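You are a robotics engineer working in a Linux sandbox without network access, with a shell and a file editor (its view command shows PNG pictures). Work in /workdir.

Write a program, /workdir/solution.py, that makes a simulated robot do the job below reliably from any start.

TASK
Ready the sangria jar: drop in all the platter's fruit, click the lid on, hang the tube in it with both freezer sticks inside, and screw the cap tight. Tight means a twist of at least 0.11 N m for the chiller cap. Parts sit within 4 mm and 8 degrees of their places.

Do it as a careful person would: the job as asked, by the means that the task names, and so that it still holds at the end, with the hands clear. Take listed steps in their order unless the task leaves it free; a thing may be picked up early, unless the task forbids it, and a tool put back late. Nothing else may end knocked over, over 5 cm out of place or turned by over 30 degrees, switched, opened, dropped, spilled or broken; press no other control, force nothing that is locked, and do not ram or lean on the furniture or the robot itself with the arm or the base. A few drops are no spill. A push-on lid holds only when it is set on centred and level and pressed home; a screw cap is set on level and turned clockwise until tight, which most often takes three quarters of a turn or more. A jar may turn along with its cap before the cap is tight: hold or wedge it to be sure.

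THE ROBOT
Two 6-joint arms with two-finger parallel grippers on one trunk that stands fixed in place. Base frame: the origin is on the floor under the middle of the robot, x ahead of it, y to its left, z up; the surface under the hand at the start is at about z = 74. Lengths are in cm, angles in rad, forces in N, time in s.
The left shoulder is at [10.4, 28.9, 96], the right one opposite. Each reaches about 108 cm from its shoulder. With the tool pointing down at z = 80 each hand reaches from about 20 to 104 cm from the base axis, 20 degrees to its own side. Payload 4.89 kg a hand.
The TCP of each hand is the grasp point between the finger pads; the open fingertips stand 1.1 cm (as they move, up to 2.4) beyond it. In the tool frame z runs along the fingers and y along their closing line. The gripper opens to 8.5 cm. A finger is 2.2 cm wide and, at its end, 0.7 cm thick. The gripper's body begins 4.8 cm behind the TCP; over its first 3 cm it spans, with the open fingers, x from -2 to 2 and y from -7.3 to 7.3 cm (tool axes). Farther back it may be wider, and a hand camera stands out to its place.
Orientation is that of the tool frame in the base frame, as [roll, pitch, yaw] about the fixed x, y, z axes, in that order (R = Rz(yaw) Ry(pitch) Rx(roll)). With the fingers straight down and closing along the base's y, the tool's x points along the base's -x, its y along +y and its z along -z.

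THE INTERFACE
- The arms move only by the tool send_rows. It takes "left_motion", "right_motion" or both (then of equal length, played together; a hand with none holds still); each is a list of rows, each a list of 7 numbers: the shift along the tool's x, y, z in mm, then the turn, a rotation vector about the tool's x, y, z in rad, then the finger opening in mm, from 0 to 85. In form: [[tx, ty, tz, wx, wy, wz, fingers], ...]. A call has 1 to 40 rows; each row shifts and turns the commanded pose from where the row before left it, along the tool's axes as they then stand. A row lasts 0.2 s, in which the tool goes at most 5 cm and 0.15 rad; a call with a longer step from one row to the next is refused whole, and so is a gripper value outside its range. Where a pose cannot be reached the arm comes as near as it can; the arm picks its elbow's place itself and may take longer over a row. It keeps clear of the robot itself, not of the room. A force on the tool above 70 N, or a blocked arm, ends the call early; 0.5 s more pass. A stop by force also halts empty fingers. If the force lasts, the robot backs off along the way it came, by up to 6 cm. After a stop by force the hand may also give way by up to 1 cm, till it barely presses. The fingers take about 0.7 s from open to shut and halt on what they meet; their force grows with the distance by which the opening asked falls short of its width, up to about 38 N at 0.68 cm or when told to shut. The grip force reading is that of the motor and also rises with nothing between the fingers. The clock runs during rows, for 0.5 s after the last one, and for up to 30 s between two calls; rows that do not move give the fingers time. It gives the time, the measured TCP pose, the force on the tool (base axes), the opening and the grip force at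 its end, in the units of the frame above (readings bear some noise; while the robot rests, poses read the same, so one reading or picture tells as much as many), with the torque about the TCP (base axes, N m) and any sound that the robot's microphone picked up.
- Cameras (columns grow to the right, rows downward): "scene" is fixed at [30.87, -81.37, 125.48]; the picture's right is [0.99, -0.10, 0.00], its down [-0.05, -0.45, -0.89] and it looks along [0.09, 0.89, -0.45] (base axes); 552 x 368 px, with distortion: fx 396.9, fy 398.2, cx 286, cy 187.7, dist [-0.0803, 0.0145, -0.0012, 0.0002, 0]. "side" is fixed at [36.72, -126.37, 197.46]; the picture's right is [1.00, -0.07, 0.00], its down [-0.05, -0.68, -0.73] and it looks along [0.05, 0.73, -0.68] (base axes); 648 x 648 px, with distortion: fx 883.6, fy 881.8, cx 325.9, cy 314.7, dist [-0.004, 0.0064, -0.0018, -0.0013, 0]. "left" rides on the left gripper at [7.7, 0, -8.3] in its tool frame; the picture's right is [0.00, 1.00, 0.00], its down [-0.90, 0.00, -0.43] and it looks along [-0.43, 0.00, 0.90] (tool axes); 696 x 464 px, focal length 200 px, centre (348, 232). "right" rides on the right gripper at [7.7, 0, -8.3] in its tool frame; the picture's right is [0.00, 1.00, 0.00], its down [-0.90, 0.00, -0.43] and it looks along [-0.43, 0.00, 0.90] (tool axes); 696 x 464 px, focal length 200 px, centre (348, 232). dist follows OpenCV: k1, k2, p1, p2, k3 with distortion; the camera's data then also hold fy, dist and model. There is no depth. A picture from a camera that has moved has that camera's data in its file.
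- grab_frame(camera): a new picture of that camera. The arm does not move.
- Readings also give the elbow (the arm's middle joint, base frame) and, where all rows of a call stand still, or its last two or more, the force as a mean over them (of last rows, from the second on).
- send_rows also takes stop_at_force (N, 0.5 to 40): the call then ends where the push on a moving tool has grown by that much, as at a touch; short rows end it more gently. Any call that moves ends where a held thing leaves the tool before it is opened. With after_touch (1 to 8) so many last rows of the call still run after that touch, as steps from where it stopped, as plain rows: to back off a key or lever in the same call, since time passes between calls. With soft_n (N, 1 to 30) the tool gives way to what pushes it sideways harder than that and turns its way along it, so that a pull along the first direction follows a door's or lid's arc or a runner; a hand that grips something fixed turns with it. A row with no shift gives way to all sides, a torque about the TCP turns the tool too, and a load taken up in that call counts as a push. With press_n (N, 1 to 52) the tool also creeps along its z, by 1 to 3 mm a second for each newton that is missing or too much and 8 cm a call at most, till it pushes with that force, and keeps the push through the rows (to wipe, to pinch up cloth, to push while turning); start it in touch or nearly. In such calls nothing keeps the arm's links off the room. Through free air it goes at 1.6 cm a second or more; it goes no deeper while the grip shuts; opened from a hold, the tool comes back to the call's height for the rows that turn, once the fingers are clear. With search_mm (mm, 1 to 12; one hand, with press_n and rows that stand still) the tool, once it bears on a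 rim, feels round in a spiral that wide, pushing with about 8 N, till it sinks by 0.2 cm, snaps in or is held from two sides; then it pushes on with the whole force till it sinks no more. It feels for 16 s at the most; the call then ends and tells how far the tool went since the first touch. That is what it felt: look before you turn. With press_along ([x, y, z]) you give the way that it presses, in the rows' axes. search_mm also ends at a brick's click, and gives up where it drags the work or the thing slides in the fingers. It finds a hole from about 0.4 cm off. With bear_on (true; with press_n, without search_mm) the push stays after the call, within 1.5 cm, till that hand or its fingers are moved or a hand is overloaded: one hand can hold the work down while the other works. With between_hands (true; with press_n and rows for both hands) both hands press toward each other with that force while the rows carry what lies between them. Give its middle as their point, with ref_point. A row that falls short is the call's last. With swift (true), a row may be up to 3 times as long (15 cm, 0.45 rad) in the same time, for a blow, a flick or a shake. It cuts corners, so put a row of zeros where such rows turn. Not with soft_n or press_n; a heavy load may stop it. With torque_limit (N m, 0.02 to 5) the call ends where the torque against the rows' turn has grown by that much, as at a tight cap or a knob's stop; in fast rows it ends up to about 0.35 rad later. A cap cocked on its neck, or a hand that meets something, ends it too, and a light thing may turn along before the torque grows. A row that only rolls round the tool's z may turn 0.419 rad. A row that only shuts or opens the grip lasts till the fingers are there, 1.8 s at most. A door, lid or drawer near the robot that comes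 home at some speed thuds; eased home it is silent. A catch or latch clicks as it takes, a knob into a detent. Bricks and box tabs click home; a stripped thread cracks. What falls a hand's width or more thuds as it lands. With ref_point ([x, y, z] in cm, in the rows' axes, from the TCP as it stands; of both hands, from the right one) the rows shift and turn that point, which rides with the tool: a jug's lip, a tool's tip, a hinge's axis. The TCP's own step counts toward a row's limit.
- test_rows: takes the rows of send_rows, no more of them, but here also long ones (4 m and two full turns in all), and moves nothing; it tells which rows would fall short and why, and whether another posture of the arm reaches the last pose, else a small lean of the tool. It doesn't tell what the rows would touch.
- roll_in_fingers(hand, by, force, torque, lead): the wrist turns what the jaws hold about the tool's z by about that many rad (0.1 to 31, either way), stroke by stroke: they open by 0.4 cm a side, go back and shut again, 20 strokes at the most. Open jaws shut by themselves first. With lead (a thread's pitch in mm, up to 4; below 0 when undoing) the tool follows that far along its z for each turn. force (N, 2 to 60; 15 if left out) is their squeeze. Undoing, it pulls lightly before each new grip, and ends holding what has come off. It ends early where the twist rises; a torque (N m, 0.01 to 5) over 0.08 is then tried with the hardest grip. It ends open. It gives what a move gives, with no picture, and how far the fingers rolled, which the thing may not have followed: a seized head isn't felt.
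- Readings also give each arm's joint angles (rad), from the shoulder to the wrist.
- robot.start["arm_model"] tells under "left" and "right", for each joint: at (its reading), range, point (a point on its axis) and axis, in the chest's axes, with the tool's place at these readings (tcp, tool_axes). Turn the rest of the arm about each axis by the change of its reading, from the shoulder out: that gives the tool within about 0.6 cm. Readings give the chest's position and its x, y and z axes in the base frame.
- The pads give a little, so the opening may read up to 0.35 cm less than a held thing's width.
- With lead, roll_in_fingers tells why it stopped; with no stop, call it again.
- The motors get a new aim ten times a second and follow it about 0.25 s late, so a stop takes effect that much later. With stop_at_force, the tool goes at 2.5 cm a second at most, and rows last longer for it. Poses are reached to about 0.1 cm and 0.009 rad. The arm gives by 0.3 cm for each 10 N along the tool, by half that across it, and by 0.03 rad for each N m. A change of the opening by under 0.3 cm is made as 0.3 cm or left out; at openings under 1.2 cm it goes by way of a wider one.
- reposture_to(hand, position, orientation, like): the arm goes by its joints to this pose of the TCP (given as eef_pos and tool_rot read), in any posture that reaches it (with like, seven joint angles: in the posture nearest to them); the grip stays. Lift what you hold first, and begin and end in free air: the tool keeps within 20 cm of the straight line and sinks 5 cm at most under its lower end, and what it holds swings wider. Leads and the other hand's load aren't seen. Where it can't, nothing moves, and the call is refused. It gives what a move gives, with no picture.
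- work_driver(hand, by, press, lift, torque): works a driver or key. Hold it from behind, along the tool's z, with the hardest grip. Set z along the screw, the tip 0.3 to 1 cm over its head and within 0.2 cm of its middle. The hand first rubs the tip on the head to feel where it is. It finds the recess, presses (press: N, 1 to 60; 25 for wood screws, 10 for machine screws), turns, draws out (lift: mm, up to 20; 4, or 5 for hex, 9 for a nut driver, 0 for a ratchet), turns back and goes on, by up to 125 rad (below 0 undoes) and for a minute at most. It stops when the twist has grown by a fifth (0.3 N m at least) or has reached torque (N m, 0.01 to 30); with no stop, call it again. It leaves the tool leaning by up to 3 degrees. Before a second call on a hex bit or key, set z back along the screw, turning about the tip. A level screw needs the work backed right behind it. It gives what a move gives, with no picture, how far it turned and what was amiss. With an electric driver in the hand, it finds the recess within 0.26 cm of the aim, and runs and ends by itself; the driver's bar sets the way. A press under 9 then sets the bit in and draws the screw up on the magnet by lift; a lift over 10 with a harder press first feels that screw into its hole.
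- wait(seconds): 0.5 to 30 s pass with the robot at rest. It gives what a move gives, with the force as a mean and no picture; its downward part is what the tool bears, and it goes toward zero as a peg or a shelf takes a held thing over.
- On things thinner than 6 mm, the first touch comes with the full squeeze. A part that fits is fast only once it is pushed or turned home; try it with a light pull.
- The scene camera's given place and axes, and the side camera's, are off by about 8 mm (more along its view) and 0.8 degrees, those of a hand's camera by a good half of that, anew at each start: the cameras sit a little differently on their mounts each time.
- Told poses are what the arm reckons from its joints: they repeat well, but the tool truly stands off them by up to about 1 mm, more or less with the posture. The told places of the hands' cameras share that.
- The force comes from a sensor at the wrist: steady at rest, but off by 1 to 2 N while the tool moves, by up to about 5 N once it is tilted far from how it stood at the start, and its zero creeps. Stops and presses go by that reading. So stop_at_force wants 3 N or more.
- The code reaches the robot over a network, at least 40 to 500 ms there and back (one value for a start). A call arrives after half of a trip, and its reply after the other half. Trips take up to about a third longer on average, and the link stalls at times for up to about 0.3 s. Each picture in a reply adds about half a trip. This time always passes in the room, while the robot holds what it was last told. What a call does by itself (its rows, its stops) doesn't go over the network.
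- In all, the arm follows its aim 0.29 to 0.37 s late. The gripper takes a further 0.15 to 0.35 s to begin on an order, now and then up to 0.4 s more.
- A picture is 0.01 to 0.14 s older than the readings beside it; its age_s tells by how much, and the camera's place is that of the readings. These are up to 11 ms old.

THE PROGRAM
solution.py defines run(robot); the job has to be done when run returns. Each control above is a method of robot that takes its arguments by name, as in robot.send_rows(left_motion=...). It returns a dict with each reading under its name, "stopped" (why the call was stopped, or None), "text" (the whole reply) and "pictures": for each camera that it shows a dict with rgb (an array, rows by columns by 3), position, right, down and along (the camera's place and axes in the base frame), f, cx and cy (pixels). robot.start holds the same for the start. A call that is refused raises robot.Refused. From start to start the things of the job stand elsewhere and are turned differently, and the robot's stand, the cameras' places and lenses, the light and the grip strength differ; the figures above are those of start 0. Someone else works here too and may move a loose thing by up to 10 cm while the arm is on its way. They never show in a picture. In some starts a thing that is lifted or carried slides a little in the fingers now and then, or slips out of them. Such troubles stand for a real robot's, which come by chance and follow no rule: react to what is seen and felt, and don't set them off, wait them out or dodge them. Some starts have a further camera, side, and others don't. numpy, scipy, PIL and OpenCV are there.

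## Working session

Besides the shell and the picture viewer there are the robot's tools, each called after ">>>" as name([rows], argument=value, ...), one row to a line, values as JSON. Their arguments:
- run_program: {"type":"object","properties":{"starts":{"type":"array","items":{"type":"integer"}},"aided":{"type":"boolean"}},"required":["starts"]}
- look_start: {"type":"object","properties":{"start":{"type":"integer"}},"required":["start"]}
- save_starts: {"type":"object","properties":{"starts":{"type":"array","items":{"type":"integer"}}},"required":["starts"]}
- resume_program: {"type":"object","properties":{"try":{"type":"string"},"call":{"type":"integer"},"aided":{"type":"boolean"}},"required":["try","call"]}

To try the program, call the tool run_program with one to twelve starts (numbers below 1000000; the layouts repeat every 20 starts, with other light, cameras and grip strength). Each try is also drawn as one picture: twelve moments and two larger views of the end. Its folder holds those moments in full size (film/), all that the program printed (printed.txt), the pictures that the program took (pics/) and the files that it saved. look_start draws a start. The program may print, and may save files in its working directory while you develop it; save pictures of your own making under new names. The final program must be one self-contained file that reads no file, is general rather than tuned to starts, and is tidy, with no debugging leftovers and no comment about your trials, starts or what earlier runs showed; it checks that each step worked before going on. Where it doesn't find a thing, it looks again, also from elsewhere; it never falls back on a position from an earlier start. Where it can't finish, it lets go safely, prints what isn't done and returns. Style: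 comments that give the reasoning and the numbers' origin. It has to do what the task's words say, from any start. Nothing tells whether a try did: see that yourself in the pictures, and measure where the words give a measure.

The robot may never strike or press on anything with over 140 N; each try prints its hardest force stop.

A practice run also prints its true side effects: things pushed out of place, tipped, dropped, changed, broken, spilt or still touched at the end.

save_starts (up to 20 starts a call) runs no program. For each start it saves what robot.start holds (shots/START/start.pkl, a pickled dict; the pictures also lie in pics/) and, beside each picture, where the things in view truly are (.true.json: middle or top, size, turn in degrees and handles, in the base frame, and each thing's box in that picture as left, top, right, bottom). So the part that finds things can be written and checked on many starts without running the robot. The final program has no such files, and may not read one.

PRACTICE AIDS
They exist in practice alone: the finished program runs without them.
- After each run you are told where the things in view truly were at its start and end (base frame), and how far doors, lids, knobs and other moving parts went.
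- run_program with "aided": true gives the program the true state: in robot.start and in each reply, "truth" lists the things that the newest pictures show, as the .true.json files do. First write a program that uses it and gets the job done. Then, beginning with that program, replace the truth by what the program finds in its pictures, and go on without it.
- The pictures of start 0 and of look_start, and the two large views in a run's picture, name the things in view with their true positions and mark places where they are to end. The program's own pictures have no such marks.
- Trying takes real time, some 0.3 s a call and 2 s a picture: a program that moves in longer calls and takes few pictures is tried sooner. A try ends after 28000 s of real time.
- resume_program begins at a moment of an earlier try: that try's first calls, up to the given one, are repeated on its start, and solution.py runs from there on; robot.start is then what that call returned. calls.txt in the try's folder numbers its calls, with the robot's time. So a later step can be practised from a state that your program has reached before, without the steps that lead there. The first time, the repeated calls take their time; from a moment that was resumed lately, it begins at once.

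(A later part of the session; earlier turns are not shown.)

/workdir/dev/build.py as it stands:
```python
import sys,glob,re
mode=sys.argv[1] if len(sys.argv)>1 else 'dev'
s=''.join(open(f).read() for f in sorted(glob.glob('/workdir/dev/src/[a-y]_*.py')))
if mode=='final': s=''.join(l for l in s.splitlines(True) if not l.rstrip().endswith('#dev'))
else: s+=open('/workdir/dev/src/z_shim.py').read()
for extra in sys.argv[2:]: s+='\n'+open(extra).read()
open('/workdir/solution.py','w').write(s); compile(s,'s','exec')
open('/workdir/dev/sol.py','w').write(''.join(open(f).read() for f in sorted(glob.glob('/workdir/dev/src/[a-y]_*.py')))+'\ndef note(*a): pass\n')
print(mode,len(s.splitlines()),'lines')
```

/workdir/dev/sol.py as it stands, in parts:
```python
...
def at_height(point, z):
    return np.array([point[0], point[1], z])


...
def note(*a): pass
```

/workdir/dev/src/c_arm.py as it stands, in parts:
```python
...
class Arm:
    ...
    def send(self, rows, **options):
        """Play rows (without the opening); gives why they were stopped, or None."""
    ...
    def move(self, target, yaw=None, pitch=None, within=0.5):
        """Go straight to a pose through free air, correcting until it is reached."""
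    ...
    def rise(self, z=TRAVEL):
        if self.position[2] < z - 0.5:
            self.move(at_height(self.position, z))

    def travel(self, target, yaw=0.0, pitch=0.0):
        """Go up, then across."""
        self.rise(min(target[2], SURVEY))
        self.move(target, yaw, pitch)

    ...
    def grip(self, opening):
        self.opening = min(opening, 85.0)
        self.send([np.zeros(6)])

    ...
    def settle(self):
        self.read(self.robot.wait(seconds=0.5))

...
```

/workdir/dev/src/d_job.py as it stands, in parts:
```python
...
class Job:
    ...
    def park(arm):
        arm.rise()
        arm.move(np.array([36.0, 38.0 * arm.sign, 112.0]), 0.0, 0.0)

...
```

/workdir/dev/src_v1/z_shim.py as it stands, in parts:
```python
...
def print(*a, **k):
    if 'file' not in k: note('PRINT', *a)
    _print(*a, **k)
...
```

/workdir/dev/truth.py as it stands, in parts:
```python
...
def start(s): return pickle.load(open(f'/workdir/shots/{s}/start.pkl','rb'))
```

```bash
cd /workdir; grep -n "grip_gently\|STOP\|PRINT\|grip plan\|find jar" runs/017_start22/log.txt | cut -c1-200 | head -70; grep -B6 -A2 "PRINT trying again: it slipped" runs/017_start20/log.txt | cut -c1-200
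```

```text
12:22 find jar (0.74 [37.85  1.55 74.  ]) (0.39 [48.8   4.25 74.  ])
112:72 find jar (0.95 [37.7  1.1 74. ]) (0.41 [64.7  8.6 74. ])
200:123 grip plan fruit (1.68 1.50 0.72)
205:140   > #76 pick.grip_gently.grip l [41.85, 17.4, 77.34] [3.138, 0.009, -2.421] w 3.23 0.10 F [0.1, -0.6, -0.6] M 0.00  
206:143   > #78 pick.grip_gently.grip l [41.85, 17.4, 77.34] [3.138, 0.009, -2.421] w 2.91 0.00 F [0.2, -0.8, -0.7] M 0.00  
207:146   > #80 pick.grip_gently.grip l [41.85, 17.4, 77.36] [3.138, 0.009, -2.421] w 2.53 33.60 F [0.2, -0.7, -0.3] M 0.01  
208:148   > #82 pick.rise.move l [41.82, 17.41, 80.1] [3.14, 0.009, -2.421] w 2.69 2.40 F [0.2, -0.5, -1.0] M -0.01  STOP stopped in row 1 (left hand): the held thing left the tool; the commanded pose
209:148 PRINT trying again: stopped in row 1 (left hand): the held thing left the tool; the commanded pose is now the measured one
212:163   > #85 persist.let_go.lower l [42.0, 17.25, 76.87] [-3.136, 0.005, -2.421] w 2.69 1.80 F [0.3, -0.4, -0.2] M 0.00  STOP stopped in row 26 (left hand): the force on the tool changed by as much
259:246 grip plan fruit (1.66 1.50 0.02)
264:263   > #142 pick.grip_gently.grip l [42.26, 17.11, 77.34] [-3.14, 0.0, -3.126] w 3.23 0.10 F [0.0, -0.1, 0.3] M 0.00  
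265:266   > #144 pick.grip_gently.grip l [42.26, 17.11, 77.34] [-3.14, 0.0, -3.126] w 3.01 1.00 F [0.2, -0.1, 0.5] M 0.02  
287:306 find jar (0.94 [29.6 -0.4 74. ]) (0.35 [36.8  23.75 74.  ])
299:323 grip plan fruit (1.36 1.50 -0.02)
304:339   > #191 pick.grip_gently.grip l [34.93, 18.01, 77.23] [-3.141, 0.0, 3.124] w 3.17 0.00 F [0.7, -0.3, -0.2] M -0.01  
305:342   > #193 pick.grip_gently.grip l [34.93, 18.01, 77.23] [-3.141, 0.0, 3.124] w 2.91 0.30 F [0.4, -0.1, -0.3] M 0.00  
306:344   > #195 pick.grip_gently.grip l [34.93, 18.01, 77.25] [-3.141, 0.0, 3.124] w 2.75 7.70 F [0.5, -0.3, 0.1] M 0.00  
319:369 grip plan fruit (0.98 1.50 -0.90)
324:386   > #215 pick.grip_gently.grip l [35.47, 25.04, 77.39] [3.142, 0.002, 2.243] w 3.17 0.00 F [-0.2, -0.1, 0.0] M 0.00  
325:389   > #217 pick.grip_gently.grip l [35.47, 25.04, 77.39] [3.142, 0.002, 2.243] w 2.91 1.30 F [-0.2, -0.1, 0.0] M -0.01  
326:392   > #219 pick.grip_gently.grip l [35.47, 25.04, 77.39] [3.142, 0.002, 2.243] w 2.91 13.90 F [-0.2, 0.0, -0.1] M -0.01  
339:416 grip plan fruit (1.51 1.50 -0.02)
344:433   > #239 pick.grip_gently.grip l [42.1, 23.84, 77.32] [-3.136, -0.003, 3.127] w 3.20 0.20 F [0.7, -0.2, -0.3] M 0.00  
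345:436   > #241 pick.grip_gently.grip l [42.1, 23.84, 77.32] [-3.136, -0.003, 3.127] w 2.91 0.60 F [0.6, -0.3, -0.2] M -0.01  
346:438   > #243 pick.grip_gently.grip l [42.1, 23.85, 77.36] [-3.136, -0.003, 3.127] w 2.40 30.50 F [0.7, -0.5, 0.3] M -0.01  
347:441   > #245 pick.grip_gently.grip l [42.11, 23.87, 77.36] [-3.136, -0.003, 3.127] w 2.43 6.60 F [0.4, -0.1, -0.1] M 0.00  
360:463 grip plan fruit (1.65 1.50 -0.01)
365:479   > #265 pick.grip_gently.grip l [49.12, 23.4, 77.28] [3.141, 0.0, 3.128] w 3.17 0.00 F [0.0, -0.2, -0.5] M -0.01  
366:482   > #267 pick.grip_gently.grip l [49.12, 23.4, 77.28] [3.141, 0.0, 3.128] w 2.91 1.40 F [0.1, -0.1, -0.3] M -0.02  
367:485   > #269 pick.grip_gently.grip l [49.12, 23.4, 77.29] [3.141, 0.0, 3.128] w 2.82 10.40 F [0.0, -0.1, 0.0] M -0.01  
380:506 grip plan fruit (1.61 1.44 -1.31)
385:524   > #289 pick.grip_gently.grip l [35.81, 30.98, 77.31] [3.141, 0.005, 1.838] w 3.20 0.10 F [0.0, 0.1, -0.5] M -0.01  
386:526   > #291 pick.grip_gently.grip l [35.81, 30.98, 77.31] [3.141, 0.005, 1.838] w 2.91 0.10 F [-0.1, -0.1, -0.6] M 0.01  
387:530   > #293 pick.grip_gently.grip l [35.81, 30.98, 77.32] [3.141, 0.005, 1.838] w 2.75 4.60 F [-0.2, -0.1, -0.1] M 0.01  
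400:558 grip plan fruit (0.63 1.50 -0.03)
405:574   > #313 pick.grip_gently.grip l [42.68, 30.85, 77.3] [3.14, 0.003, 3.117] w 3.17 0.00 F [0.1, -0.1, 0.1] M 0.00  
406:576   > #315 pick.grip_gently.grip l [42.68, 30.85, 77.3] [3.14, 0.003, 3.117] w 2.88 0.00 F [0.0, -0.1, 0.2] M 0.00  
407:580   > #317 pick.grip_gently.grip l [42.68, 30.85, 77.3] [3.14, 0.005, 3.117] w 2.82 6.20 F [0.0, 0.0, 0.1] M 0.00  
420:603 grip plan fruit (1.39 1.50 -0.04)
425:619   > #337 pick.grip_gently.grip l [49.36, 30.92, 77.36] [3.141, 0.002, 3.108] w 3.20 0.10 F [0.3, 0.2, -0.6] M 0.00  
426:622   > #339 pick.grip_gently.grip l [49.36, 30.92, 77.36] [3.141, 0.002, 3.108] w 2.91 0.10 F [0.3, 0.1, -0.5] M 0.00  
427:624   > #341 pick.grip_gently.grip l [49.36, 30.92, 77.4] [3.141, 0.002, 3.108] w 2.40 31.10 F [0.1, 0.1, 0.5] M 0.00  
428:627   > #343 pick.grip_gently.grip l [49.37, 30.94, 77.45] [3.141, 0.002, 3.108] w 2.05 27.00 F [-0.2, 0.1, 2.6] M 0.00  
429:630   > #345 pick.grip_gently.grip l [49.36, 30.92, 77.35] [3.141, 0.002, 3.108] w 2.11 5.90 F [0.3, 0.0, 0.2] M 0.00  
452:666 grip plan lid (-1.50 1.50 -0.00)
470:698   > #386 put_lid.insert.lower r [29.7, -0.3, 95.12] [3.138, -0.002, 2.71] w 4.35 44.40 F [-1.0, 0.9, 0.7] M -0.01  STOP stopped in row 7 (right hand): the force on the tool changed by as much 
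487:715 grip plan tube (-1.50 1.50 0.01)
507:750   > #418 install.insert.lower r [29.65, -0.18, 97.02] [-3.138, 0.024, 2.707] w 4.03 44.40 F [-0.1, -0.8, 1.6] M -0.01  STOP stopped in row 27 (right hand): the force on the tool changed by as 
518:760 grip plan freezer stick (-1.50 1.50 -0.00)
549:802 grip plan freezer stick (-1.50 1.50 -0.04)
580:844 grip plan cap (-1.50 1.50 -0.02)
600:878   > #499 install.insert.lower r [29.63, -0.2, 97.53] [3.14, 0.0, 2.7] w 5.12 44.40 F [-2.1, 1.1, 1.3] M 0.01  STOP stopped in row 9 (right hand): the force on the tool changed by as much as wa
639:973   > #533 run.persist.screw_cap r [29.68, -0.23, 96.51] [-3.14, 0.004, -1.087] w 5.12 43.70 F [0.7, -0.3, 1.1] M -0.10  STOP stopped in row 9 (right hand): the torque grew by the amount asked; 
652:990 PRINT the jar is ready
512    locate tube 1.00 1.00 [55.99  6.25 74.  ]
515   > #308 install.pick.lower r [56.02, 6.22, 85.32] [3.14, 0.003, 3.11] w 5.92 0.10 F [0.1, 0.4, 0.5] M 0.02  
516   > pic 63 pick
516    locate tube 1.00 1.00 [56.01  6.22 74.  ]
519   > #311 install.pick.grip r [56.01, 6.22, 85.35] [3.14, 0.003, 3.11] w 4.17 22.10 F [0.1, 0.3, 0.3] M 0.02  
520   > #312 pick.rise.move r [56.02, 6.22, 102.12] [-3.138, 0.005, 3.11] w 0.77 2.20 F [-0.1, -0.2, -0.5] M 0.01  STOP stopped in row 5 (right hand): the held thing left the tool; the commanded pose 
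520 PRINT trying again: it slipped out of the fingers
522   > #313 let_go.release.grip r [56.03, 6.22, 102.13] [-3.138, 0.005, 3.11] w 2.27 0.10 F [-0.2, 0.2, -0.4] M 0.01  
524   > #314 inspect_jar.travel.move r [38.21, -1.29, 102.0] [-3.14, 0.005, 2.705] w 2.27 0.00 F [0.4, -0.2, 0.0] M 0.04  
```

```bash
cd /workdir; for s in 20 21 22 23; do grep "lid p\|bore\|twist\|stroke" runs/017_start$s/log.txt | cut -c1-200 | sed 's/stopped in row.*one//' | tr '\n' '|'; echo; echo; done
```

```text
492 lid press snap 90.86|496 lid pull 1.50 -6.30 90.87|

582 lid press snap 90.85|586 lid pull 8.10 -7.10 90.84|687 bore 2 0.19 0.74|736 bore 1 0.44 1.49|814 stroke None [58.31 -6.32 97.01] -1.62 0.06 8.80|838 stroke None [58.3  -6.31 96.83] -1.61 0.03 9.20|860 stroke None [58.31 -6.25 96.63] -1.62 0.05 9.00|877 stroke  [58.37 -6.23 96.61] 1.63 -0.14 0.50|881 twist 0.31 [58.37 -6.21 96.6 ] 15.40|

701 lid press snap 91.07|705 lid pull 1.60 -8.30 91.10|798 bore 2 0.23 0.95|840 bore 1 0.54 1.79|913 stroke None [29.66 -0.27 96.97] -1.24 0.00 9.70|934 stroke None [29.66 -0.18 96.75] -1.23 0.00 10.60|957 stroke None [29.66 -0.17 96.57] -1.24 0.00 11.20|973 stroke  [29.68 -0.23 96.51] 2.05 -0.10 1.10|974 twist 0.23 [29.68 -0.22 96.51] 13.70|

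469 lid press snap 90.96|473 lid pull 5.00 -5.70 90.97|563 bore 2 0.15 0.56|597 bore 1 0.38 1.38|660 stroke None [49.84 -0.45 97.03] -1.47 0.01 11.30|681 stroke None [49.85 -0.5  96.76] -1.47 0.01 9.80|701 stroke None [49.85 -0.52 96.5 ] -1.47 0.01 9.40|716 stroke  [49.87 -0.49 96.54] 1.80 -0.12 1.00|719 twist 0.30 [49.86 -0.47 96.55] 16.10|
```

```bash
cd /workdir; for d in runs/01[4-7]*; do echo "$d  max $(grep 'pick.grip ' $d/log.txt | grep -o ' w [0-9.]* [0-9.]*' | awk '{print $3}' | tr '\n' ' ')"; grep "grip_gently" $d/log.txt | grep -o " w [0-9.]* [0-9.]*" | awk '$2>3.1{printf "\n   "} {printf "%s/%s ", $2,$3}' | tr '\n' '|' ; echo; done; sed -n 236,246p runs/017_start22/calls.txt | cut -c1-250; ls runs/013_start7 | grep -v snap; head -c 1500 runs/013_start7/log.txt
```

```text
runs/014_start14  max 
|   3.23/0.00 2.97/0.30 2.84/7.30 |   3.23/0.00 2.97/0.10 2.84/5.20 |   3.23/0.00 2.97/0.40 2.84/5.10 |   3.17/0.20 2.84/0.00 2.68/2.70 |   3.23/0.10 2.93/0.00 2.60/26.90 |   3.17/0.00 2.88/0.00 2.73/3.90 |   3.19/0.00 2.88/0.00 2.73/3.20 |   3.19/0.00 2.97/1.00 2.79/6.00 
runs/015_start14  max 32.70 32.80 32.90 33.10 33.10 
|   3.23/0.00 2.93/0.10 2.64/29.60 |   3.23/0.00 2.97/0.50 2.84/5.20 |   3.23/0.00 2.97/0.20 2.84/5.20 |   3.23/0.10 2.97/0.00 2.79/4.20 |   3.23/0.00 2.97/0.10 2.64/29.40 |   3.19/0.10 2.88/0.10 2.79/5.90 |   3.23/0.00 2.99/1.40 |   3.19/0.10 2.93/0.70 2.79/6.30 
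runs/016_start15  max 29.50 29.80 30.10 29.70 
|   3.21/0.00 3.00/2.50 |   3.23/0.10 2.95/0.00 2.80/2.80 |   3.23/0.00 2.95/0.30 2.88/6.60 
runs/016_start16  max 41.80 42.60 42.70 34.50 42.90 
|   3.20/0.20 2.87/0.10 2.77/4.90 |   3.23/0.00 2.90/0.00 2.77/7.90 |   3.20/0.00 2.90/0.20 2.81/3.60 
runs/016_start17  max 25.60 25.40 25.70 
|   3.17/0.00 2.83/0.10 2.76/5.50 |   3.24/0.10 3.00/1.10 2.88/7.40 
runs/016_start18  max 25.40 25.40 26.00 25.50 25.90 
|   3.19/0.00 2.93/0.80 2.84/6.40 |   3.25/0.20 2.99/1.30 2.93/9.50 |   3.25/0.00 2.96/0.10 2.75/5.40 
runs/017_start20  max 21.60 22.10 
|   3.18/0.10 2.90/0.10 2.80/2.60 |   3.15/0.10 2.83/0.10 2.80/4.10 |   3.25/0.10 2.97/0.70 2.97/6.90 |   3.15/0.20 2.97/0.60 2.83/5.30 |   3.15/0.10 2.90/1.20 2.87/6.30 |   3.18/0.10 2.90/0.00 2.76/2.10 |   3.18/0.10 2.90/0.00 2.80/3.00 |   3.15/0.00 2.87/0.50 2.80/3.00 
runs/017_start21  max 35.20 34.50 34.90 34.90 34.50 
|   3.25/0.00 2.97/0.20 2.80/0.00 |   3.19/0.00 2.97/1.30 |   3.19/0.00 2.91/0.00 2.77/3.20 |   3.19/0.10 2.91/0.00 2.77/6.20 |   3.16/0.00 2.88/0.10 2.72/4.50 |   3.19/0.00 2.91/0.10 2.88/10.30 |   3.19/0.00 2.91/0.00 2.77/6.00 |   3.16/0.10 2.88/0.00 2.77/5.30 
runs/017_start22  max 45.00 44.50 45.00 44.80 44.00 
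|   3.23/0.10 2.91/0.00 2.53/33.60 |   3.23/0.10 3.01/1.00 |   3.17/0.00 2.91/0.30 2.75/7.70 |   3.17/0.00 2.91/1.30 2.91/13.90 |   3.20/0.20 2.91/0.60 2.40/30.50 2.43/6.60 |   3.17/0.00 2.91/1.40 2.82/10.40 |   3.20/0.10 2.91/0.10 2.75/4.60 |   3.17/0.00 2.88/0.00 2.82/6.20 |   3.20/0.10 2.91/0.10 2.40/31.10 2.05/27.00 2.11/5.90 
runs/017_start23  max 42.60 42.30 42.50 43.10 43.00 
|   3.23/0.00 3.04/2.80 |   3.21/0.00 2.88/0.10 2.80/5.90 |   3.23/0.00 2.95/0.60 2.80/7.30 |   3.21/0.00 2.95/0.70 2.80/7.90 |   3.21/0.00 2.93/0.00 2.80/4.40 |   3.21/0.00 2.95/0.80 2.93/12.10 |   3.23/0.20 2.93/0.10 2.80/4.70 |   3.16/0.10 2.88/0.30 2.80/6.80 
236 427.3 s wait
237 427.6 s grab_frame
238 431.1 s send_rows
239 432.6 s send_rows
240 433.9 s wait
241 435.6 s send_rows
242 436.9 s wait
243 438.2 s send_rows
244 439.5 s wait
245 441.2 s send_rows
246 442.5 s wait
calls.txt
film
film.png
log.txt
pics
printed.txt
solution.py
99 ora w 2.6 4.8 yaw 0.6
125 ora w 2.6 4.7 yaw -1.4
150 ora w 2.6 5.0 yaw 0.8
156 SLID ('orange chunk', 3) [ 0.08 -0.13  0.14] 2
176 app w 2.65 6.6 yaw 1.3
202 app w 2.65 7.3 yaw 1.0
226 ber w 2.88 2.7 yaw -0.0
251 ber w 2.84 1.3 yaw -0.0
277 ber w 2.88 3.2 yaw -0.0
284 SLID ('small strawberry', 8) [ 0.01 -0.01  0.01] 2
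313 lid w 4.35 23.5 yaw -0.0
326 lid set 95.15 [-0.2, -0.6, 0.2]
328 press 94.68 snap
351 tube w 4.2 24.1 yaw -0.0
368 tube set 96.6 [-0.4, -0.9, 0.3]
386 stick w 2.39 23.5 yaw -0.0
401 stick set 98.7 [-0.4, -0.4, -1.1]
419 stick w 2.37 23.9 yaw -1.0
434 stick set 98.76 [-0.6, 0.2, -0.9]
453 cap w 5.12 23.8 yaw -0.0
467 cap set 97.48 [0.1, 0.3, -0.1]
510 .009, 2.569]
right_wrist_force: [-0.8, 0.3, -0.8]
right_mean force: [-1.0, 0.27, -0.83]
right_moment: [-0.04, -0.11, 0.01]
right_width: 6.48
right_finger_force: 0.2
right_joint angles: [0.574, 0.485, 0.0, 1.414, 1.913, 1.574, 1.147]
right_elbow: [22.21, -30.7, 133.61]
chest position: [0.0, 0.0, 95.99]
chest axes: [[1.0, 0.0, 0.0], [0.0, 1.0, 0.0], [0.0, 0.0, 1.0]]
fingers rolled: 10.001
strokes: 5
```

```bash
cd /workdir; grep "#24[1-6]\|#23[0-9]" runs/017_start22/log.txt | cut -c1-150; cat > solution.py <<'E'
def run(robot):
    def rd(r): return '%.2f/%.1f'%(r['left_width'],r['left_finger_force'])
    def go(o,move=0.0,n=1):
        return robot.send_rows(left_motion=[[move*(-1)**i,0,0,0,0,0,float(o)] for i in range(n)])
    def seq(tag,os,move=0.0):
        out=[]
        for o in os:
            t=robot.wait(seconds=.5)['time']; r=go(o,move); move=-move; a=rd(r); d=r['time']-t
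            out.append(f"{o}:{a}({d:.1f})>{rd(robot.wait(seconds=.5))}")
        print(tag,' '.join(out))
    robot.send_rows(left_motion=[[0,0,-20,0,0,0,32.]]*3)
    for m in (0,0.02): 
        seq('free',[44,32,29,26,23,30,27,24],m)
    seq('free',[44,28,44,27,44,26,44])
    robot.send_rows(left_motion=[[0,0,20,0,0,0,44.]]*3)
    for o in (28,27.5,27,26.5):
        seq('berry',[o+3,o,o+6,o+3,o,34],0.02)
E
```

```text
412   > #230 travel.rise.move l [29.07, 0.84, 102.01] [3.138, -0.003, 1.969] w 4.42 0.00 F [0.2, -0.4, -0.5] M -0.03  
415   > #231 pick.travel.move l [46.3, 23.99, 101.82] [-3.134, -0.005, 3.138] w 4.42 0.10 F [0.1, -0.4, -0.7] M -0.01  
418   > #234 drop_in.pick.move l [42.14, 23.8, 99.97] [3.135, 0.002, 3.128] w 4.42 0.00 F [1.0, -0.4, -0.3] M 0.00  
426   > #235 drop_in.pick.lower l [42.17, 23.91, 83.34] [-3.14, 0.003, 3.127] w 4.42 0.10 F [-0.4, 0.1, 0.1] M -0.01  
431   > #238 drop_in.pick.lower l [42.1, 23.84, 77.31] [-3.14, 0.003, 3.127] w 4.42 0.10 F [0.1, -0.7, -0.5] M 0.01  
433   > #239 pick.grip_gently.grip l [42.1, 23.84, 77.32] [-3.136, -0.003, 3.127] w 3.20 0.20 F [0.7, -0.2, -0.3] M 0.00  
436   > #241 pick.grip_gently.grip l [42.1, 23.84, 77.32] [-3.136, -0.003, 3.127] w 2.91 0.60 F [0.6, -0.3, -0.2] M -0.01  
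438   > #243 pick.grip_gently.grip l [42.1, 23.85, 77.36] [-3.136, -0.003, 3.127] w 2.40 30.50 F [0.7, -0.5, 0.3] M -0.01  
441   > #245 pick.grip_gently.grip l [42.11, 23.87, 77.36] [-3.136, -0.003, 3.127] w 2.43 6.60 F [0.4, -0.1, -0.1] M 0.00  
```

>>> resume_program(try="017_start22", call=240)

```text
start 22: the program ran to its end; ended at 634 s after 143 calls; force stops 0; side effects: sg berry broken; picture: runs/018_start22/film.png
truly, at the start (base frame, cm): sangria jar middle [38.0, 1.0, 83.0], turned 166.0 degrees; orange chunk middle [35.8, 31.0, 75.7], turned -140.0 degrees; orange chunk middle [42.0, 17.4, 75.7], turned 102.0 degrees; orange chunk middle [49.0, 23.3, 75.7], turned -129.0 degrees; apple chunk middle [35.7, 25.0, 75.7], turned 78.0 degrees; apple chunk middle [42.9, 30.7, 75.7], turned 61.0 degrees; small strawberry middle [35.1, 17.9, 75.9], turned -170.0 degrees; small strawberry middle [42.3, 23.8, 75.9], turned -99.0 degrees; small strawberry middle [49.6, 30.8, 75.9], turned 40.0 degrees; chiller tube middle [27.5, -28.0, 79.3], turned -45.0 degrees; freezer stick middle [57.4, -30.2, 76.4], turned -67.0 degrees; freezer stick middle [45.0, -28.3, 76.4], turned 112.0 degrees; jar lid middle [41.9, -16.6, 75.6], turned -94.0 degrees; chiller cap middle [56.5, -7.1, 75.4], turned -14.0 degrees; fruit platter middle [42.3, 24.1, 74.7], turned -97.0 degrees; leaflet middle [73.7, -3.7, 87.3], turned -93.0 degrees
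truly, at the end (base frame, cm): sangria jar middle [29.7, -0.3, 83.0], turned 168.0 degrees; orange chunk middle [35.8, 31.0, 75.7], turned -140.0 degrees; orange chunk middle [27.6, -1.9, 76.1], turned 132.0 degrees; orange chunk middle [49.0, 23.3, 75.7], turned -129.0 degrees; apple chunk middle [26.9, 1.8, 76.1], turned 16.0 degrees; apple chunk middle [42.9, 30.7, 75.7], turned 61.0 degrees; small strawberry middle [31.8, -3.7, 76.2], turned -3.0 degrees; small strawberry middle [42.3, 23.8, 75.9], turned -100.0 degrees; small strawberry middle [49.6, 30.8, 75.9], turned 40.0 degrees; chiller tube middle [27.5, -28.0, 79.3], turned -45.0 degrees; freezer stick middle [57.4, -30.2, 76.4], turned -67.0 degrees; freezer stick middle [45.0, -28.3, 76.4], turned 112.0 degrees; jar lid middle [41.9, -16.6, 75.6], turned -94.0 degrees; chiller cap middle [56.5, -7.1, 75.4], turned -14.0 degrees; fruit platter middle [42.3, 24.1, 74.7], turned -97.0 degrees; spritzer glass middle [33.5, -57.5, 78.2], turned -90.0 degrees
free 44:4.42/0.1(1.5)>4.42/0.0 32:3.20/0.1(1.4)>3.20/0.0 29:2.91/0.0(1.7)>2.91/0.0 26:2.59/0.1(1.7)>2.59/0.1 23:2.30/0.1(1.6)>2.30/0.1 30:3.01/0.2(1.5)>3.01/0.1 27:2.72/0.1(1.7)>2.72/0.0 24:2.40/0.0(1.7)>2.40/0.0
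free 44:4.42/0.1(1.5)>4.42/0.0 32:3.20/0.0(1.5)>3.20/0.0 29:2.91/0.0(1.7)>2.91/0.1 26:2.59/0.0(1.7)>2.59/0.0 23:2.30/0.0(1.7)>2.30/0.0 30:3.01/0.0(1.5)>3.01/0.0 27:2.72/0.1(1.7)>2.72/0.0 24:2.40/0.0(1.7)>2.40/0.2
free 44:4.42/0.0(1.5)>4.42/0.2 28:2.82/0.0(1.5)>2.82/0.1 44:4.42/0.0(1.7)>4.42/0.1 27:2.72/0.1(1.5)>2.72/0.0 44:4.42/0.0(1.5)>4.42/0.0 26:2.59/0.0(1.5)>2.59/0.1 44:4.42/0.0(1.7)>4.42/0.0
berry 31:3.14/0.0(1.5)>3.14/0.1 28:2.88/1.8(1.7)>2.88/1.9 34:3.46/0.0(1.5)>3.46/0.0 31:3.17/0.0(1.7)>3.17/0.0 28:2.82/5.6(1.7)>2.82/5.6 34:3.46/0.1(1.5)>3.46/0.0
berry 30.5:3.04/0.1(1.7)>3.04/0.1 27.5:2.85/3.0(1.7)>2.85/3.1 33.5:3.39/0.1(1.5)>3.39/0.1 30.5:3.07/0.1(1.7)>3.07/0.0 27.5:3.17/0.0(1.9)>2.75/0.0 34:3.39/0.1(1.3)>3.39/0.1
berry 30:2.94/0.1(1.7)>2.94/0.0 27:2.69/0.2(1.7)>2.69/0.0 33:3.26/0.1(1.5)>3.26/0.0 30:3.01/0.0(1.7)>3.01/0.0 27:2.69/0.0(1.7)>2.69/0.1 34:3.39/0.1(1.5)>3.39/0.0
berry 29.5:3.01/0.1(1.3)>3.01/0.1 26.5:2.69/0.1(1.6)>2.69/0.0 32.5:3.26/0.0(1.5)>3.26/0.0 29.5:3.01/0.0(1.7)>3.01/0.1 26.5:2.69/0.1(1.7)>2.69/0.0 34:3.39/0.0(1.4)>3.39/0.0
```

```bash
cd /workdir; cat > solution.py <<'E'
def run(robot):
    f=open('log.txt','w')
    def rd(r): return '%.2f/%.1f'%(r['left_width'],r['left_finger_force'])
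    def go(o,move=0.0,n=1):
        return robot.send_rows(left_motion=[[move*(-1)**i,0,0,0,0,0,float(o)] for i in range(n)])
    sg=1
    for a,b in ((29,26),(44,26),(44,0),(32,26),(44,24)):
        for n in (1,2,3,4,5,6):
            out=[]
            for k in range(4):
                go(a+6 if a<40 else a); go(a); t=robot.wait(seconds=.5)['time']
                r=go(b,0.6*sg,n); sg*=(-1)**n
                r2=robot.wait(seconds=.5); r3=robot.wait(seconds=1.5)
                out.append(f"({r['time']-t:.1f}) {rd(r)} {rd(r2)} {rd(r3)}")
            print(a,b,n,' | '.join(out),file=f,flush=True)
E
```

```text
(no output)
```

>>> resume_program(try="017_start22", call=77)

```text
start 22: the program ran to its end; ended at 1298 s after 720 calls; force stops 0; side effects: sg orange broken; sg orange is still touched; picture: runs/019_start22/film.png
truly, at the start (base frame, cm): sangria jar middle [38.0, 1.0, 83.0], turned 166.0 degrees; orange chunk middle [35.8, 31.0, 75.7], turned -140.0 degrees; orange chunk middle [42.0, 17.4, 75.7], turned 102.0 degrees; orange chunk middle [49.0, 23.3, 75.7], turned -129.0 degrees; apple chunk middle [35.7, 25.0, 75.7], turned 78.0 degrees; apple chunk middle [42.9, 30.7, 75.7], turned 61.0 degrees; small strawberry middle [35.1, 17.9, 75.9], turned -170.0 degrees; small strawberry middle [42.3, 23.8, 75.9], turned -99.0 degrees; small strawberry middle [49.6, 30.8, 75.9], turned 40.0 degrees; chiller tube middle [27.5, -28.0, 79.3], turned -45.0 degrees; freezer stick middle [57.4, -30.2, 76.4], turned -67.0 degrees; freezer stick middle [45.0, -28.3, 76.4], turned 112.0 degrees; jar lid middle [41.9, -16.6, 75.6], turned -94.0 degrees; chiller cap middle [56.5, -7.1, 75.4], turned -14.0 degrees; fruit platter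 middle [42.3, 24.1, 74.7], turned -97.0 degrees; leaflet middle [73.7, -3.7, 87.3], turned -93.0 degrees
truly, at the end (base frame, cm): sangria jar middle [38.0, 1.0, 83.0], turned 166.0 degrees; orange chunk middle [35.8, 31.0, 75.7], turned -140.0 degrees; orange chunk middle [42.3, 17.2, 75.7], turned 103.0 degrees; orange chunk middle [49.0, 23.3, 75.7], turned -129.0 degrees; apple chunk middle [35.7, 25.0, 75.7], turned 78.0 degrees; apple chunk middle [42.9, 30.7, 75.7], turned 61.0 degrees; small strawberry middle [35.1, 17.9, 75.9], turned -170.0 degrees; small strawberry middle [42.3, 23.8, 75.9], turned -99.0 degrees; small strawberry middle [49.6, 30.8, 75.9], turned 40.0 degrees; chiller tube middle [27.5, -28.0, 79.3], turned -45.0 degrees; freezer stick middle [57.4, -30.2, 76.4], turned -67.0 degrees; freezer stick middle [45.0, -28.3, 76.4], turned 112.0 degrees; jar lid middle [41.9, -16.6, 75.6], turned -94.0 degrees; chiller cap middle [56.5, -7.1, 75.4], turned -14.0 degrees; fruit platter middle [42.3, 24.1, 74.7], turned -97.0 degrees; leaflet middle [73.7, -3.7, 87.3], turned -93.0 degrees
```

```bash
cd /workdir; cat runs/019_start22/log.txt
```

```text
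29 26 1 (1.6) 2.72/7.7 2.72/7.4 2.72/7.3 | (1.7) 2.56/33.7 2.69/2.9 2.69/3.3 | (1.7) 3.46/1.9 2.69/1.2 2.69/0.8 | (1.7) 2.62/2.8 2.62/3.2 2.62/3.0
29 26 2 (1.2) 2.69/1.8 2.69/1.6 2.69/1.8 | (1.3) 2.62/3.1 2.62/2.7 2.62/3.3 | (1.3) 2.69/1.2 2.69/0.6 2.69/0.9 | (1.3) 2.62/2.7 2.62/2.8 2.62/2.7
29 26 3 (1.5) 2.69/1.6 2.69/1.3 2.69/1.8 | (1.5) 2.62/2.9 2.62/2.2 2.62/3.1 | (1.5) 2.69/1.8 2.69/1.9 2.69/1.6 | (1.5) 2.62/3.0 2.62/3.5 2.62/2.5
29 26 4 (1.7) 2.69/1.8 2.69/1.3 2.69/1.2 | (1.7) 2.62/2.8 2.62/2.7 2.62/3.0 | (1.7) 2.69/0.9 2.69/0.8 2.69/1.4 | (1.7) 2.62/2.8 2.62/2.9 2.62/3.3
29 26 5 (1.9) 2.69/1.2 2.69/1.4 2.69/0.9 | (1.8) 2.62/2.4 2.62/3.0 2.62/3.2 | (1.9) 2.69/1.7 2.69/1.3 2.69/1.3 | (1.9) 2.62/2.7 2.62/2.7 2.62/2.8
29 26 6 (2.0) 2.69/1.1 2.69/1.8 2.69/1.2 | (2.1) 2.62/2.9 2.62/3.1 2.62/2.9 | (2.1) 2.69/1.1 2.69/1.5 2.69/1.7 | (2.1) 2.62/2.9 2.62/3.2 2.62/2.6
44 26 1 (1.5) 2.69/1.3 2.69/0.9 2.69/1.1 | (1.5) 2.62/3.4 2.62/2.3 2.62/3.2 | (1.5) 2.69/1.8 2.69/1.0 2.69/1.9 | (1.5) 2.62/3.1 2.62/2.4 2.62/2.1
44 26 2 (1.7) 2.69/1.6 2.69/1.8 2.69/1.6 | (1.7) 2.62/3.0 2.62/3.3 2.62/3.1 | (1.7) 2.69/1.5 2.69/1.2 2.69/1.4 | (1.9) 2.62/3.2 2.62/2.7 2.62/3.1
44 26 3 (1.9) 2.69/1.0 2.69/2.0 2.69/1.5 | (1.9) 2.62/3.4 2.62/3.0 2.62/3.0 | (1.9) 2.69/2.0 2.69/1.6 2.69/1.5 | (1.9) 2.69/3.4 2.69/3.9 2.69/3.0
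44 26 4 (2.3) 2.69/1.4 2.69/1.2 2.69/1.0 | (2.1) 2.69/2.8 2.69/2.2 2.69/2.1 | (2.1) 2.69/1.3 2.69/0.8 2.69/1.8 | (2.3) 2.62/2.2 2.62/2.8 2.62/3.0
44 26 5 (2.5) 2.69/1.0 2.69/1.3 2.69/1.2 | (2.5) 2.69/3.1 2.69/2.9 2.69/3.2 | (2.3) 2.69/1.2 2.69/1.8 2.69/1.1 | (2.5) 2.69/3.0 2.69/3.0 2.69/2.5
44 26 6 (2.5) 2.69/1.6 2.69/1.4 2.69/1.9 | (2.5) 2.62/3.1 2.62/2.6 2.62/2.6 | (2.5) 2.69/1.5 2.69/1.0 2.69/1.3 | (2.5) 2.62/3.4 2.62/2.5 2.62/2.9
44 0 1 (1.7) 2.27/44.6 2.27/44.4 2.27/44.4 | (2.3) 2.27/44.9 2.27/44.6 2.27/45.1 | (1.9) 2.27/45.0 2.27/44.1 2.27/44.7 | (2.1) 2.27/45.1 2.27/45.0 2.27/44.8
44 0 2 (1.9) 2.27/44.8 2.27/45.2 2.27/45.1 | (1.9) 2.27/44.7 2.27/44.6 2.27/44.8 | (1.9) 2.27/44.6 2.27/44.3 2.27/45.2 | (1.7) 2.27/44.4 2.27/44.7 2.27/44.5
44 0 3 (2.2) 2.27/44.7 2.27/44.5 2.27/44.2 | (2.1) 2.27/44.2 2.27/44.9 2.27/44.4 | (2.1) 2.27/44.3 2.27/45.1 2.27/45.2 | (1.9) 2.27/44.7 2.27/45.3 2.27/44.7
44 0 4 (2.3) 2.27/45.0 2.27/45.4 2.27/44.8 | (2.3) 2.27/44.7 2.27/44.9 2.27/44.8 | (2.3) 2.27/45.2 2.27/44.8 2.27/45.0 | (2.3) 2.27/44.2 2.27/44.5 2.27/44.7
44 0 5 (2.5) 2.27/44.6 2.27/44.8 2.27/44.5 | (2.5) 2.27/44.7 2.27/44.7 2.27/44.7 | (2.5) 2.27/44.7 2.27/45.3 2.27/44.7 | (2.3) 2.27/45.1 2.27/45.0 2.27/45.0
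44 0 6 (2.7) 2.27/44.5 2.27/44.1 2.27/44.7 | (2.7) 2.27/44.8 2.27/45.0 2.27/44.9 | (2.7) 2.27/45.2 2.27/44.7 2.27/44.5 | (2.8) 2.27/44.8 2.27/44.7 2.27/44.3
32 26 1 (1.3) 2.62/0.0 2.62/0.1 2.62/0.0 | (1.5) 2.62/0.0 2.62/0.0 2.62/0.1 | (1.5) 2.62/0.1 2.62/0.1 2.62/0.1 | (1.3) 2.62/0.1 2.62/0.0 2.62/0.0
32 26 2 (1.7) 2.62/0.0 2.62/0.2 2.62/0.1 | (1.7) 2.62/0.0 2.62/0.2 2.62/0.1 | (1.6) 2.62/0.1 2.62/0.1 2.62/0.1 | (1.7) 2.62/0.0 2.62/0.1 2.62/0.0
32 26 3 (1.9) 2.62/0.0 2.62/0.0 2.62/0.1 | (1.9) 2.62/0.0 2.62/0.1 2.62/0.1 | (1.9) 2.62/0.1 2.62/0.0 2.62/0.0 | (1.7) 2.62/0.0 2.62/0.1 2.62/0.1
32 26 4 (2.1) 2.62/0.1 2.62/0.0 2.62/0.0 | (2.1) 2.62/0.0 2.62/0.1 2.62/0.1 | (2.1) 2.62/0.1 2.62/0.1 2.62/0.0 | (2.1) 2.62/0.0 2.62/0.1 2.62/0.1
32 26 5 (2.6) 2.62/0.1 2.62/0.1 2.62/0.0 | (2.1) 2.62/0.1 2.62/0.0 2.62/0.1 | (2.3) 2.62/0.1 2.62/0.1 2.62/0.0 | (2.1) 2.62/0.1 2.62/0.0 2.62/0.0
32 26 6 (2.4) 2.62/0.0 2.62/0.0 2.62/0.1 | (2.5) 2.62/0.1 2.62/0.1 2.62/0.0 | (2.5) 2.62/0.2 2.62/0.0 2.62/0.0 | (2.5) 2.62/0.2 2.62/0.0 2.62/0.0
44 24 1 (1.7) 2.43/0.6 2.43/0.7 2.43/1.0 | (1.5) 2.50/0.7 2.50/0.2 2.50/0.4 | (1.7) 2.43/2.2 2.43/1.9 2.43/1.9 | (1.7) 2.43/0.9 2.43/0.5 2.43/0.8
44 24 2 (1.9) 2.43/0.4 2.43/1.0 2.43/0.9 | (1.9) 2.50/0.6 2.50/0.7 2.50/0.4 | (1.7) 2.43/1.9 2.43/2.3 2.43/2.0 | (1.7) 2.43/1.3 2.43/0.7 2.43/1.2
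44 24 3 (1.9) 2.43/0.0 2.43/0.6 2.43/0.6 | (2.1) 2.50/0.0 2.50/0.7 2.50/0.1 | (1.9) 2.43/2.0 2.43/2.6 2.43/2.7 | (1.9) 2.43/1.3 2.43/0.8 2.43/1.5
44 24 4 (2.1) 2.43/0.6 2.43/0.2 2.43/0.2 | (2.3) 2.50/0.2 2.50/0.5 2.50/0.8 | (2.1) 2.43/2.1 2.43/2.4 2.43/2.0 | (2.1) 2.43/0.9 2.43/1.0 2.43/0.8
44 24 5 (2.3) 2.43/0.7 2.43/0.3 2.43/0.1 | (2.3) 2.50/0.0 2.50/0.5 2.50/0.4 | (2.3) 2.43/2.1 2.43/2.2 2.43/2.6 | (2.3) 2.43/1.1 2.43/1.0 2.43/0.4
44 24 6 (2.5) 2.43/0.3 2.43/0.7 2.43/0.7 | (2.5) 2.50/0.2 2.50/0.4 2.50/0.7 | (2.5) 2.43/1.8 2.43/2.2 2.43/2.4 | (2.7) 2.43/1.3 2.43/0.9 2.43/1.0
```

```bash
cd /workdir/dev; cat > x_grip.py <<'E'
def _run(robot):
    arm = Arm(robot, 'left'); Job.park(Arm(robot, 'right'))
    B = {tuple(t['centre']) for t in robot.start['truth'] if 'straw' in t['name']}
    def rd(): return '%.2f/%.1f' % (arm.width, arm.squeeze)
    for mode, c in zip('BMA', sorted(B)):
        arm.opening = 44; arm.travel(at_height(c, 95.)); arm.move(at_height(c, 80.)); arm.move(at_height(c, 77.35), within=.1)
        out = []
        for k in range(40):
            if mode == 'B': arm.grip(26)
            if mode == 'M': arm.opening = 26; arm.send([[0, 0, -1, 0, 0, 0], [0, 0, 1, 0, 0, 0]] * 2)
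            if mode == 'A': arm.grip(32); arm.grip(29); arm.grip(26)
            a = rd(); arm.settle(); out.append(a if abs(float(a[5:]) - arm.squeeze) < 2 else a + '>' + rd())
            broke = arm.squeeze < 1
            arm.grip(40)
            if broke: break
        note('MODE', mode, len(out), *out)
        arm.rise(95)
E
python build.py dev x_grip.py
```

```text
dev 1074 lines
```

>>> run_program(starts=[22,14,23], aided=true)

```text
start 22: the program ran to its end; ended at 130 s after 83 calls; force stops 0; side effects: sg berry broken; sg berry broken; sg berry broken; picture: runs/020_start22/film.png
truly, at the start (base frame, cm): sangria jar middle [38.0, 1.0, 83.0], turned 166.0 degrees; orange chunk middle [35.8, 31.0, 75.7], turned -140.0 degrees; orange chunk middle [42.0, 17.4, 75.7], turned 102.0 degrees; orange chunk middle [49.0, 23.3, 75.7], turned -129.0 degrees; apple chunk middle [35.7, 25.0, 75.7], turned 78.0 degrees; apple chunk middle [42.9, 30.7, 75.7], turned 61.0 degrees; small strawberry middle [35.1, 17.9, 75.9], turned -170.0 degrees; small strawberry middle [42.3, 23.8, 75.9], turned -99.0 degrees; small strawberry middle [49.6, 30.8, 75.9], turned 40.0 degrees; chiller tube middle [27.5, -28.0, 79.3], turned -45.0 degrees; freezer stick middle [57.4, -30.2, 76.4], turned -67.0 degrees; freezer stick middle [45.0, -28.3, 76.4], turned 112.0 degrees; jar lid middle [41.9, -16.6, 75.6], turned -94.0 degrees; chiller cap middle [56.5, -7.1, 75.4], turned -14.0 degrees; fruit platter middle [42.3, 24.1, 74.7], turned -97.0 degrees; leaflet middle [73.7, -3.7, 87.3], turned -93.0 degrees
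truly, at the end (base frame, cm): sangria jar middle [38.0, 1.0, 83.0], turned 166.0 degrees; orange chunk middle [35.8, 31.0, 75.7], turned -140.0 degrees; orange chunk middle [42.1, 17.4, 75.7], turned 102.0 degrees; orange chunk middle [49.0, 23.3, 75.7], turned -129.0 degrees; apple chunk middle [35.7, 25.0, 75.7], turned 78.0 degrees; apple chunk middle [42.9, 30.7, 75.7], turned 61.0 degrees; small strawberry middle [35.1, 17.9, 75.9], turned -167.0 degrees; small strawberry middle [42.3, 23.7, 75.9], turned -103.0 degrees; small strawberry middle [49.6, 30.8, 75.9], turned 40.0 degrees; chiller tube middle [27.5, -28.0, 79.3], turned -45.0 degrees; freezer stick middle [57.4, -30.2, 76.4], turned -67.0 degrees; freezer stick middle [45.0, -28.3, 76.4], turned 112.0 degrees; jar lid middle [41.9, -16.6, 75.6], turned -94.0 degrees; chiller cap middle [56.5, -7.1, 75.4], turned -14.0 degrees; fruit platter middle [42.3, 24.1, 74.7], turned -97.0 degrees; spritzer glass middle [33.5, -57.5, 78.2], turned -90.0 degrees

start 14: the program ran to its end; ended at 471 s after 360 calls; force stops 0; side effects: sg berry broken; picture: runs/020_start14/film.png
truly, at the start (base frame, cm): sangria jar middle [49.3, 13.3, 83.0], turned 86.0 degrees; orange chunk middle [38.9, 43.2, 75.7], turned -126.0 degrees; orange chunk middle [48.2, 31.5, 75.7], turned 116.0 degrees; orange chunk middle [53.5, 38.9, 75.7], turned -115.0 degrees; apple chunk middle [40.2, 37.3, 75.7], turned 92.0 degrees; apple chunk middle [45.8, 44.6, 75.7], turned 75.0 degrees; small strawberry middle [41.4, 30.3, 75.9], turned -155.0 degrees; small strawberry middle [46.9, 37.8, 75.9], turned -85.0 degrees; small strawberry middle [52.2, 46.3, 75.9], turned 54.0 degrees; chiller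 tube middle [55.2, -19.4, 79.3], turned 69.0 degrees; freezer stick middle [28.7, 23.8, 76.4], turned -96.0 degrees; freezer stick middle [28.6, -23.1, 76.4], turned 45.0 degrees; jar lid middle [38.2, -3.4, 75.6], turned 52.0 degrees; chiller cap middle [35.5, -16.4, 75.4], turned -17.0 degrees; leaflet middle [72.7, -6.0, 87.3], turned -89.0 degrees; fruit platter middle [46.8, 38.1, 74.7], turned -83.0 degrees
truly, at the end (base frame, cm): sangria jar middle [49.3, 13.3, 83.0], turned 86.0 degrees; orange chunk middle [38.9, 43.2, 75.7], turned -126.0 degrees; orange chunk middle [48.2, 31.5, 75.7], turned 116.0 degrees; orange chunk middle [53.5, 38.9, 75.7], turned -115.0 degrees; apple chunk middle [40.2, 37.3, 75.7], turned 92.0 degrees; apple chunk middle [45.8, 44.6, 75.7], turned 75.0 degrees; small strawberry middle [41.4, 30.2, 75.9], turned -159.0 degrees; small strawberry middle [46.9, 37.8, 75.9], turned -84.0 degrees; small strawberry middle [52.1, 46.3, 75.9], turned 51.0 degrees; chiller tube middle [55.2, -19.4, 79.3], turned 69.0 degrees; freezer stick middle [28.7, 23.8, 76.4], turned -96.0 degrees; freezer stick middle [28.6, -23.1, 76.4], turned 45.0 degrees; jar lid middle [38.2, -3.4, 75.6], turned 52.0 degrees; chiller cap middle [35.5, -16.4, 75.4], turned -17.0 degrees; fruit platter middle [46.9, 38.1, 74.7], turned -83.0 degrees; spritzer glass middle [33.5, -47.5, 78.2], turned -90.0 degrees

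start 23: the program ran to its end; ended at 504 s after 398 calls; force stops 0; side effects: sg berry broken; picture: runs/020_start23/film.png
truly, at the start (base frame, cm): sangria jar middle [49.8, -0.6, 83.0], turned -109.0 degrees; orange chunk middle [34.7, 33.5, 75.7], turned -147.0 degrees; orange chunk middle [39.1, 19.2, 75.7], turned 95.0 degrees; orange chunk middle [46.7, 24.1, 75.7], turned -136.0 degrees; apple chunk middle [33.8, 27.5, 75.7], turned 71.0 degrees; apple chunk middle [41.7, 32.3, 75.7], turned 54.0 degrees; small strawberry middle [32.3, 20.6, 75.9], turned -177.0 degrees; small strawberry middle [40.2, 25.5, 75.9], turned -107.0 degrees; small strawberry middle [48.3, 31.5, 75.9], turned 32.0 degrees; chiller tube middle [53.4, -20.0, 79.3], turned 143.0 degrees; freezer stick middle [33.4, 0.0, 76.4], turned 70.0 degrees; freezer stick middle [46.1, -27.4, 76.4], turned 126.0 degrees; jar lid middle [31.9, -10.5, 75.6], turned -20.0 degrees; chiller cap middle [38.1, -26.7, 75.4], turned 0.0 degrees; leaflet middle [73.1, 0.6, 87.3], turned -86.0 degrees; brass knob middle [55.5, -57.5, 75.6], turned -90.0 degrees
truly, at the end (base frame, cm): sangria jar middle [49.8, -0.6, 83.0], turned -109.0 degrees; orange chunk middle [34.7, 33.5, 75.7], turned -147.0 degrees; orange chunk middle [39.1, 19.2, 75.7], turned 95.0 degrees; orange chunk middle [46.7, 24.1, 75.7], turned -136.0 degrees; apple chunk middle [33.8, 27.5, 75.7], turned 71.0 degrees; apple chunk middle [41.7, 32.3, 75.7], turned 54.0 degrees; small strawberry middle [32.3, 20.7, 75.9], turned -176.0 degrees; small strawberry middle [40.5, 25.5, 75.9], turned -105.0 degrees; small strawberry middle [48.3, 31.5, 75.9], turned 32.0 degrees; chiller tube middle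 [53.4, -20.0, 79.3], turned 143.0 degrees; freezer stick middle [33.4, 0.0, 76.4], turned 70.0 degrees; freezer stick middle [46.1, -27.4, 76.4], turned 126.0 degrees; jar lid middle [31.9, -10.5, 75.6], turned -20.0 degrees; chiller cap middle [38.1, -26.7, 75.4], turned 0.0 degrees; fruit platter middle [40.2, 25.8, 74.7], turned -104.0 degrees; spritzer glass middle [33.5, -57.5, 78.2], turned -90.0 degrees
```

```bash
cd /workdir; grep -h "MODE\|EXC" runs/020_start{22,14,23}/log.txt | cut -c1-520
```

```text
35 MODE B 6 2.75/6.6 2.82/5.4 3.26/1.8 2.75/4.9 2.75/5.4 2.88/0.1
106 MODE M 14 2.82/5.6 2.75/6.9 2.82/5.4 2.75/8.2 2.82/6.7 2.75/7.1 2.82/5.8 2.75/8.2 2.82/5.5 2.82/5.2 2.82/4.9 2.82/4.4 2.82/4.6 3.07/1.9
128 MODE A 2 2.82/5.5 2.94/0.1
160 MODE B 40 2.79/6.2 2.84/4.5 2.79/6.5 2.84/4.4 2.84/5.4 2.79/2.2>2.84/5.3 2.84/4.0 2.84/5.4 2.84/3.7 2.84/5.8 2.84/4.4 2.84/5.5 2.79/5.9 2.84/3.8 2.79/5.2 2.84/3.9 2.79/5.6 2.84/3.5 2.79/5.5 2.84/3.7 2.79/6.0 2.84/4.1 2.79/5.7 2.84/4.0 2.79/5.7 2.84/4.0 2.79/5.1 2.84/4.1 2.79/5.3 2.84/4.3 2.79/4.8 2.84/3.4 2.79/5.3 2.84/4.0 2.79/6.7 2.84/4.5 2.79/6.5 2.84/3.7 2.79/5.1 2.84/4.1
202 MODE M 9 2.79/6.7 2.84/4.5 2.84/6.0 2.84/4.0 2.84/5.7 2.84/4.1 2.84/5.4 2.60/1.0 2.99/0.3
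469 MODE A 40 2.79/6.1 2.79/5.8 2.79/6.3 2.79/5.9 2.79/5.8 2.79/6.0 2.79/6.2 2.79/6.3 2.79/5.8 2.79/5.8 2.79/6.0 2.79/6.2 2.79/5.6 2.79/6.0 2.79/5.4 2.79/6.8 2.79/5.7 2.79/5.8 2.79/5.8 2.79/5.6 2.79/6.0 2.79/6.0 2.79/5.9 2.79/6.2 2.79/5.9 2.79/5.8 2.79/6.5 2.79/5.5 2.79/5.6 2.79/5.9 2.79/5.7 2.79/6.1 2.79/6.1 2.79/5.4 2.79/6.4 2.79/5.7 2.79/6.2 2.79/6.2 2.79/5.9 2.79/6.4
85 MODE B 21 2.84/5.6 2.84/4.2 2.80/6.6 2.84/5.4 2.84/4.9 2.84/7.0 2.84/4.5 2.84/4.3 2.80/6.8 2.84/5.2 2.84/4.5 2.84/6.5 2.84/5.3 2.84/4.6 2.80/6.5 2.84/5.2 2.84/5.3 2.84/6.5 2.84/5.5 2.84/4.5 3.23/2.2>2.67/0.2
244 MODE M 40 2.76/5.1 2.76/4.9 2.76/4.4 2.76/3.6 2.76/4.2 2.76/4.1 2.76/4.0 2.76/4.0 2.76/4.4 2.76/4.0 2.76/4.6 2.76/4.1 2.76/4.2 2.76/4.3 2.76/3.9 2.76/4.5 2.76/4.0 2.76/4.3 2.76/4.3 2.76/4.2 2.76/3.8 2.76/4.5 2.76/3.9 2.76/3.7 2.76/4.0 2.76/5.0 2.76/3.7 2.76/4.3 2.76/3.9 2.76/4.2 2.76/4.5 2.76/4.5 2.76/3.7 2.76/4.2 2.76/3.9 2.76/4.0 2.76/4.6 2.76/3.6 2.76/3.8 2.76/4.0
502 MODE A 40 2.80/7.3 2.80/7.5 2.80/7.5 2.80/7.0 2.84/5.3 2.84/5.9 2.80/6.8 2.80/7.6 2.80/7.9 2.80/7.4 2.80/8.0 2.84/5.5 2.80/7.0 2.80/7.6 2.80/7.4 2.80/7.9 2.80/7.8 2.80/7.6 2.84/5.3 2.84/6.7 2.80/7.0 2.80/7.6 2.80/7.9 2.80/7.2 2.80/7.6 2.84/5.0 2.84/5.9 2.80/7.1 2.80/7.8 2.80/7.8 2.80/7.6 2.80/7.7 2.84/5.1 2.84/6.5 2.80/7.1 2.80/7.6 2.80/7.9 2.80/7.5 2.84/5.7 2.84/7.2
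```

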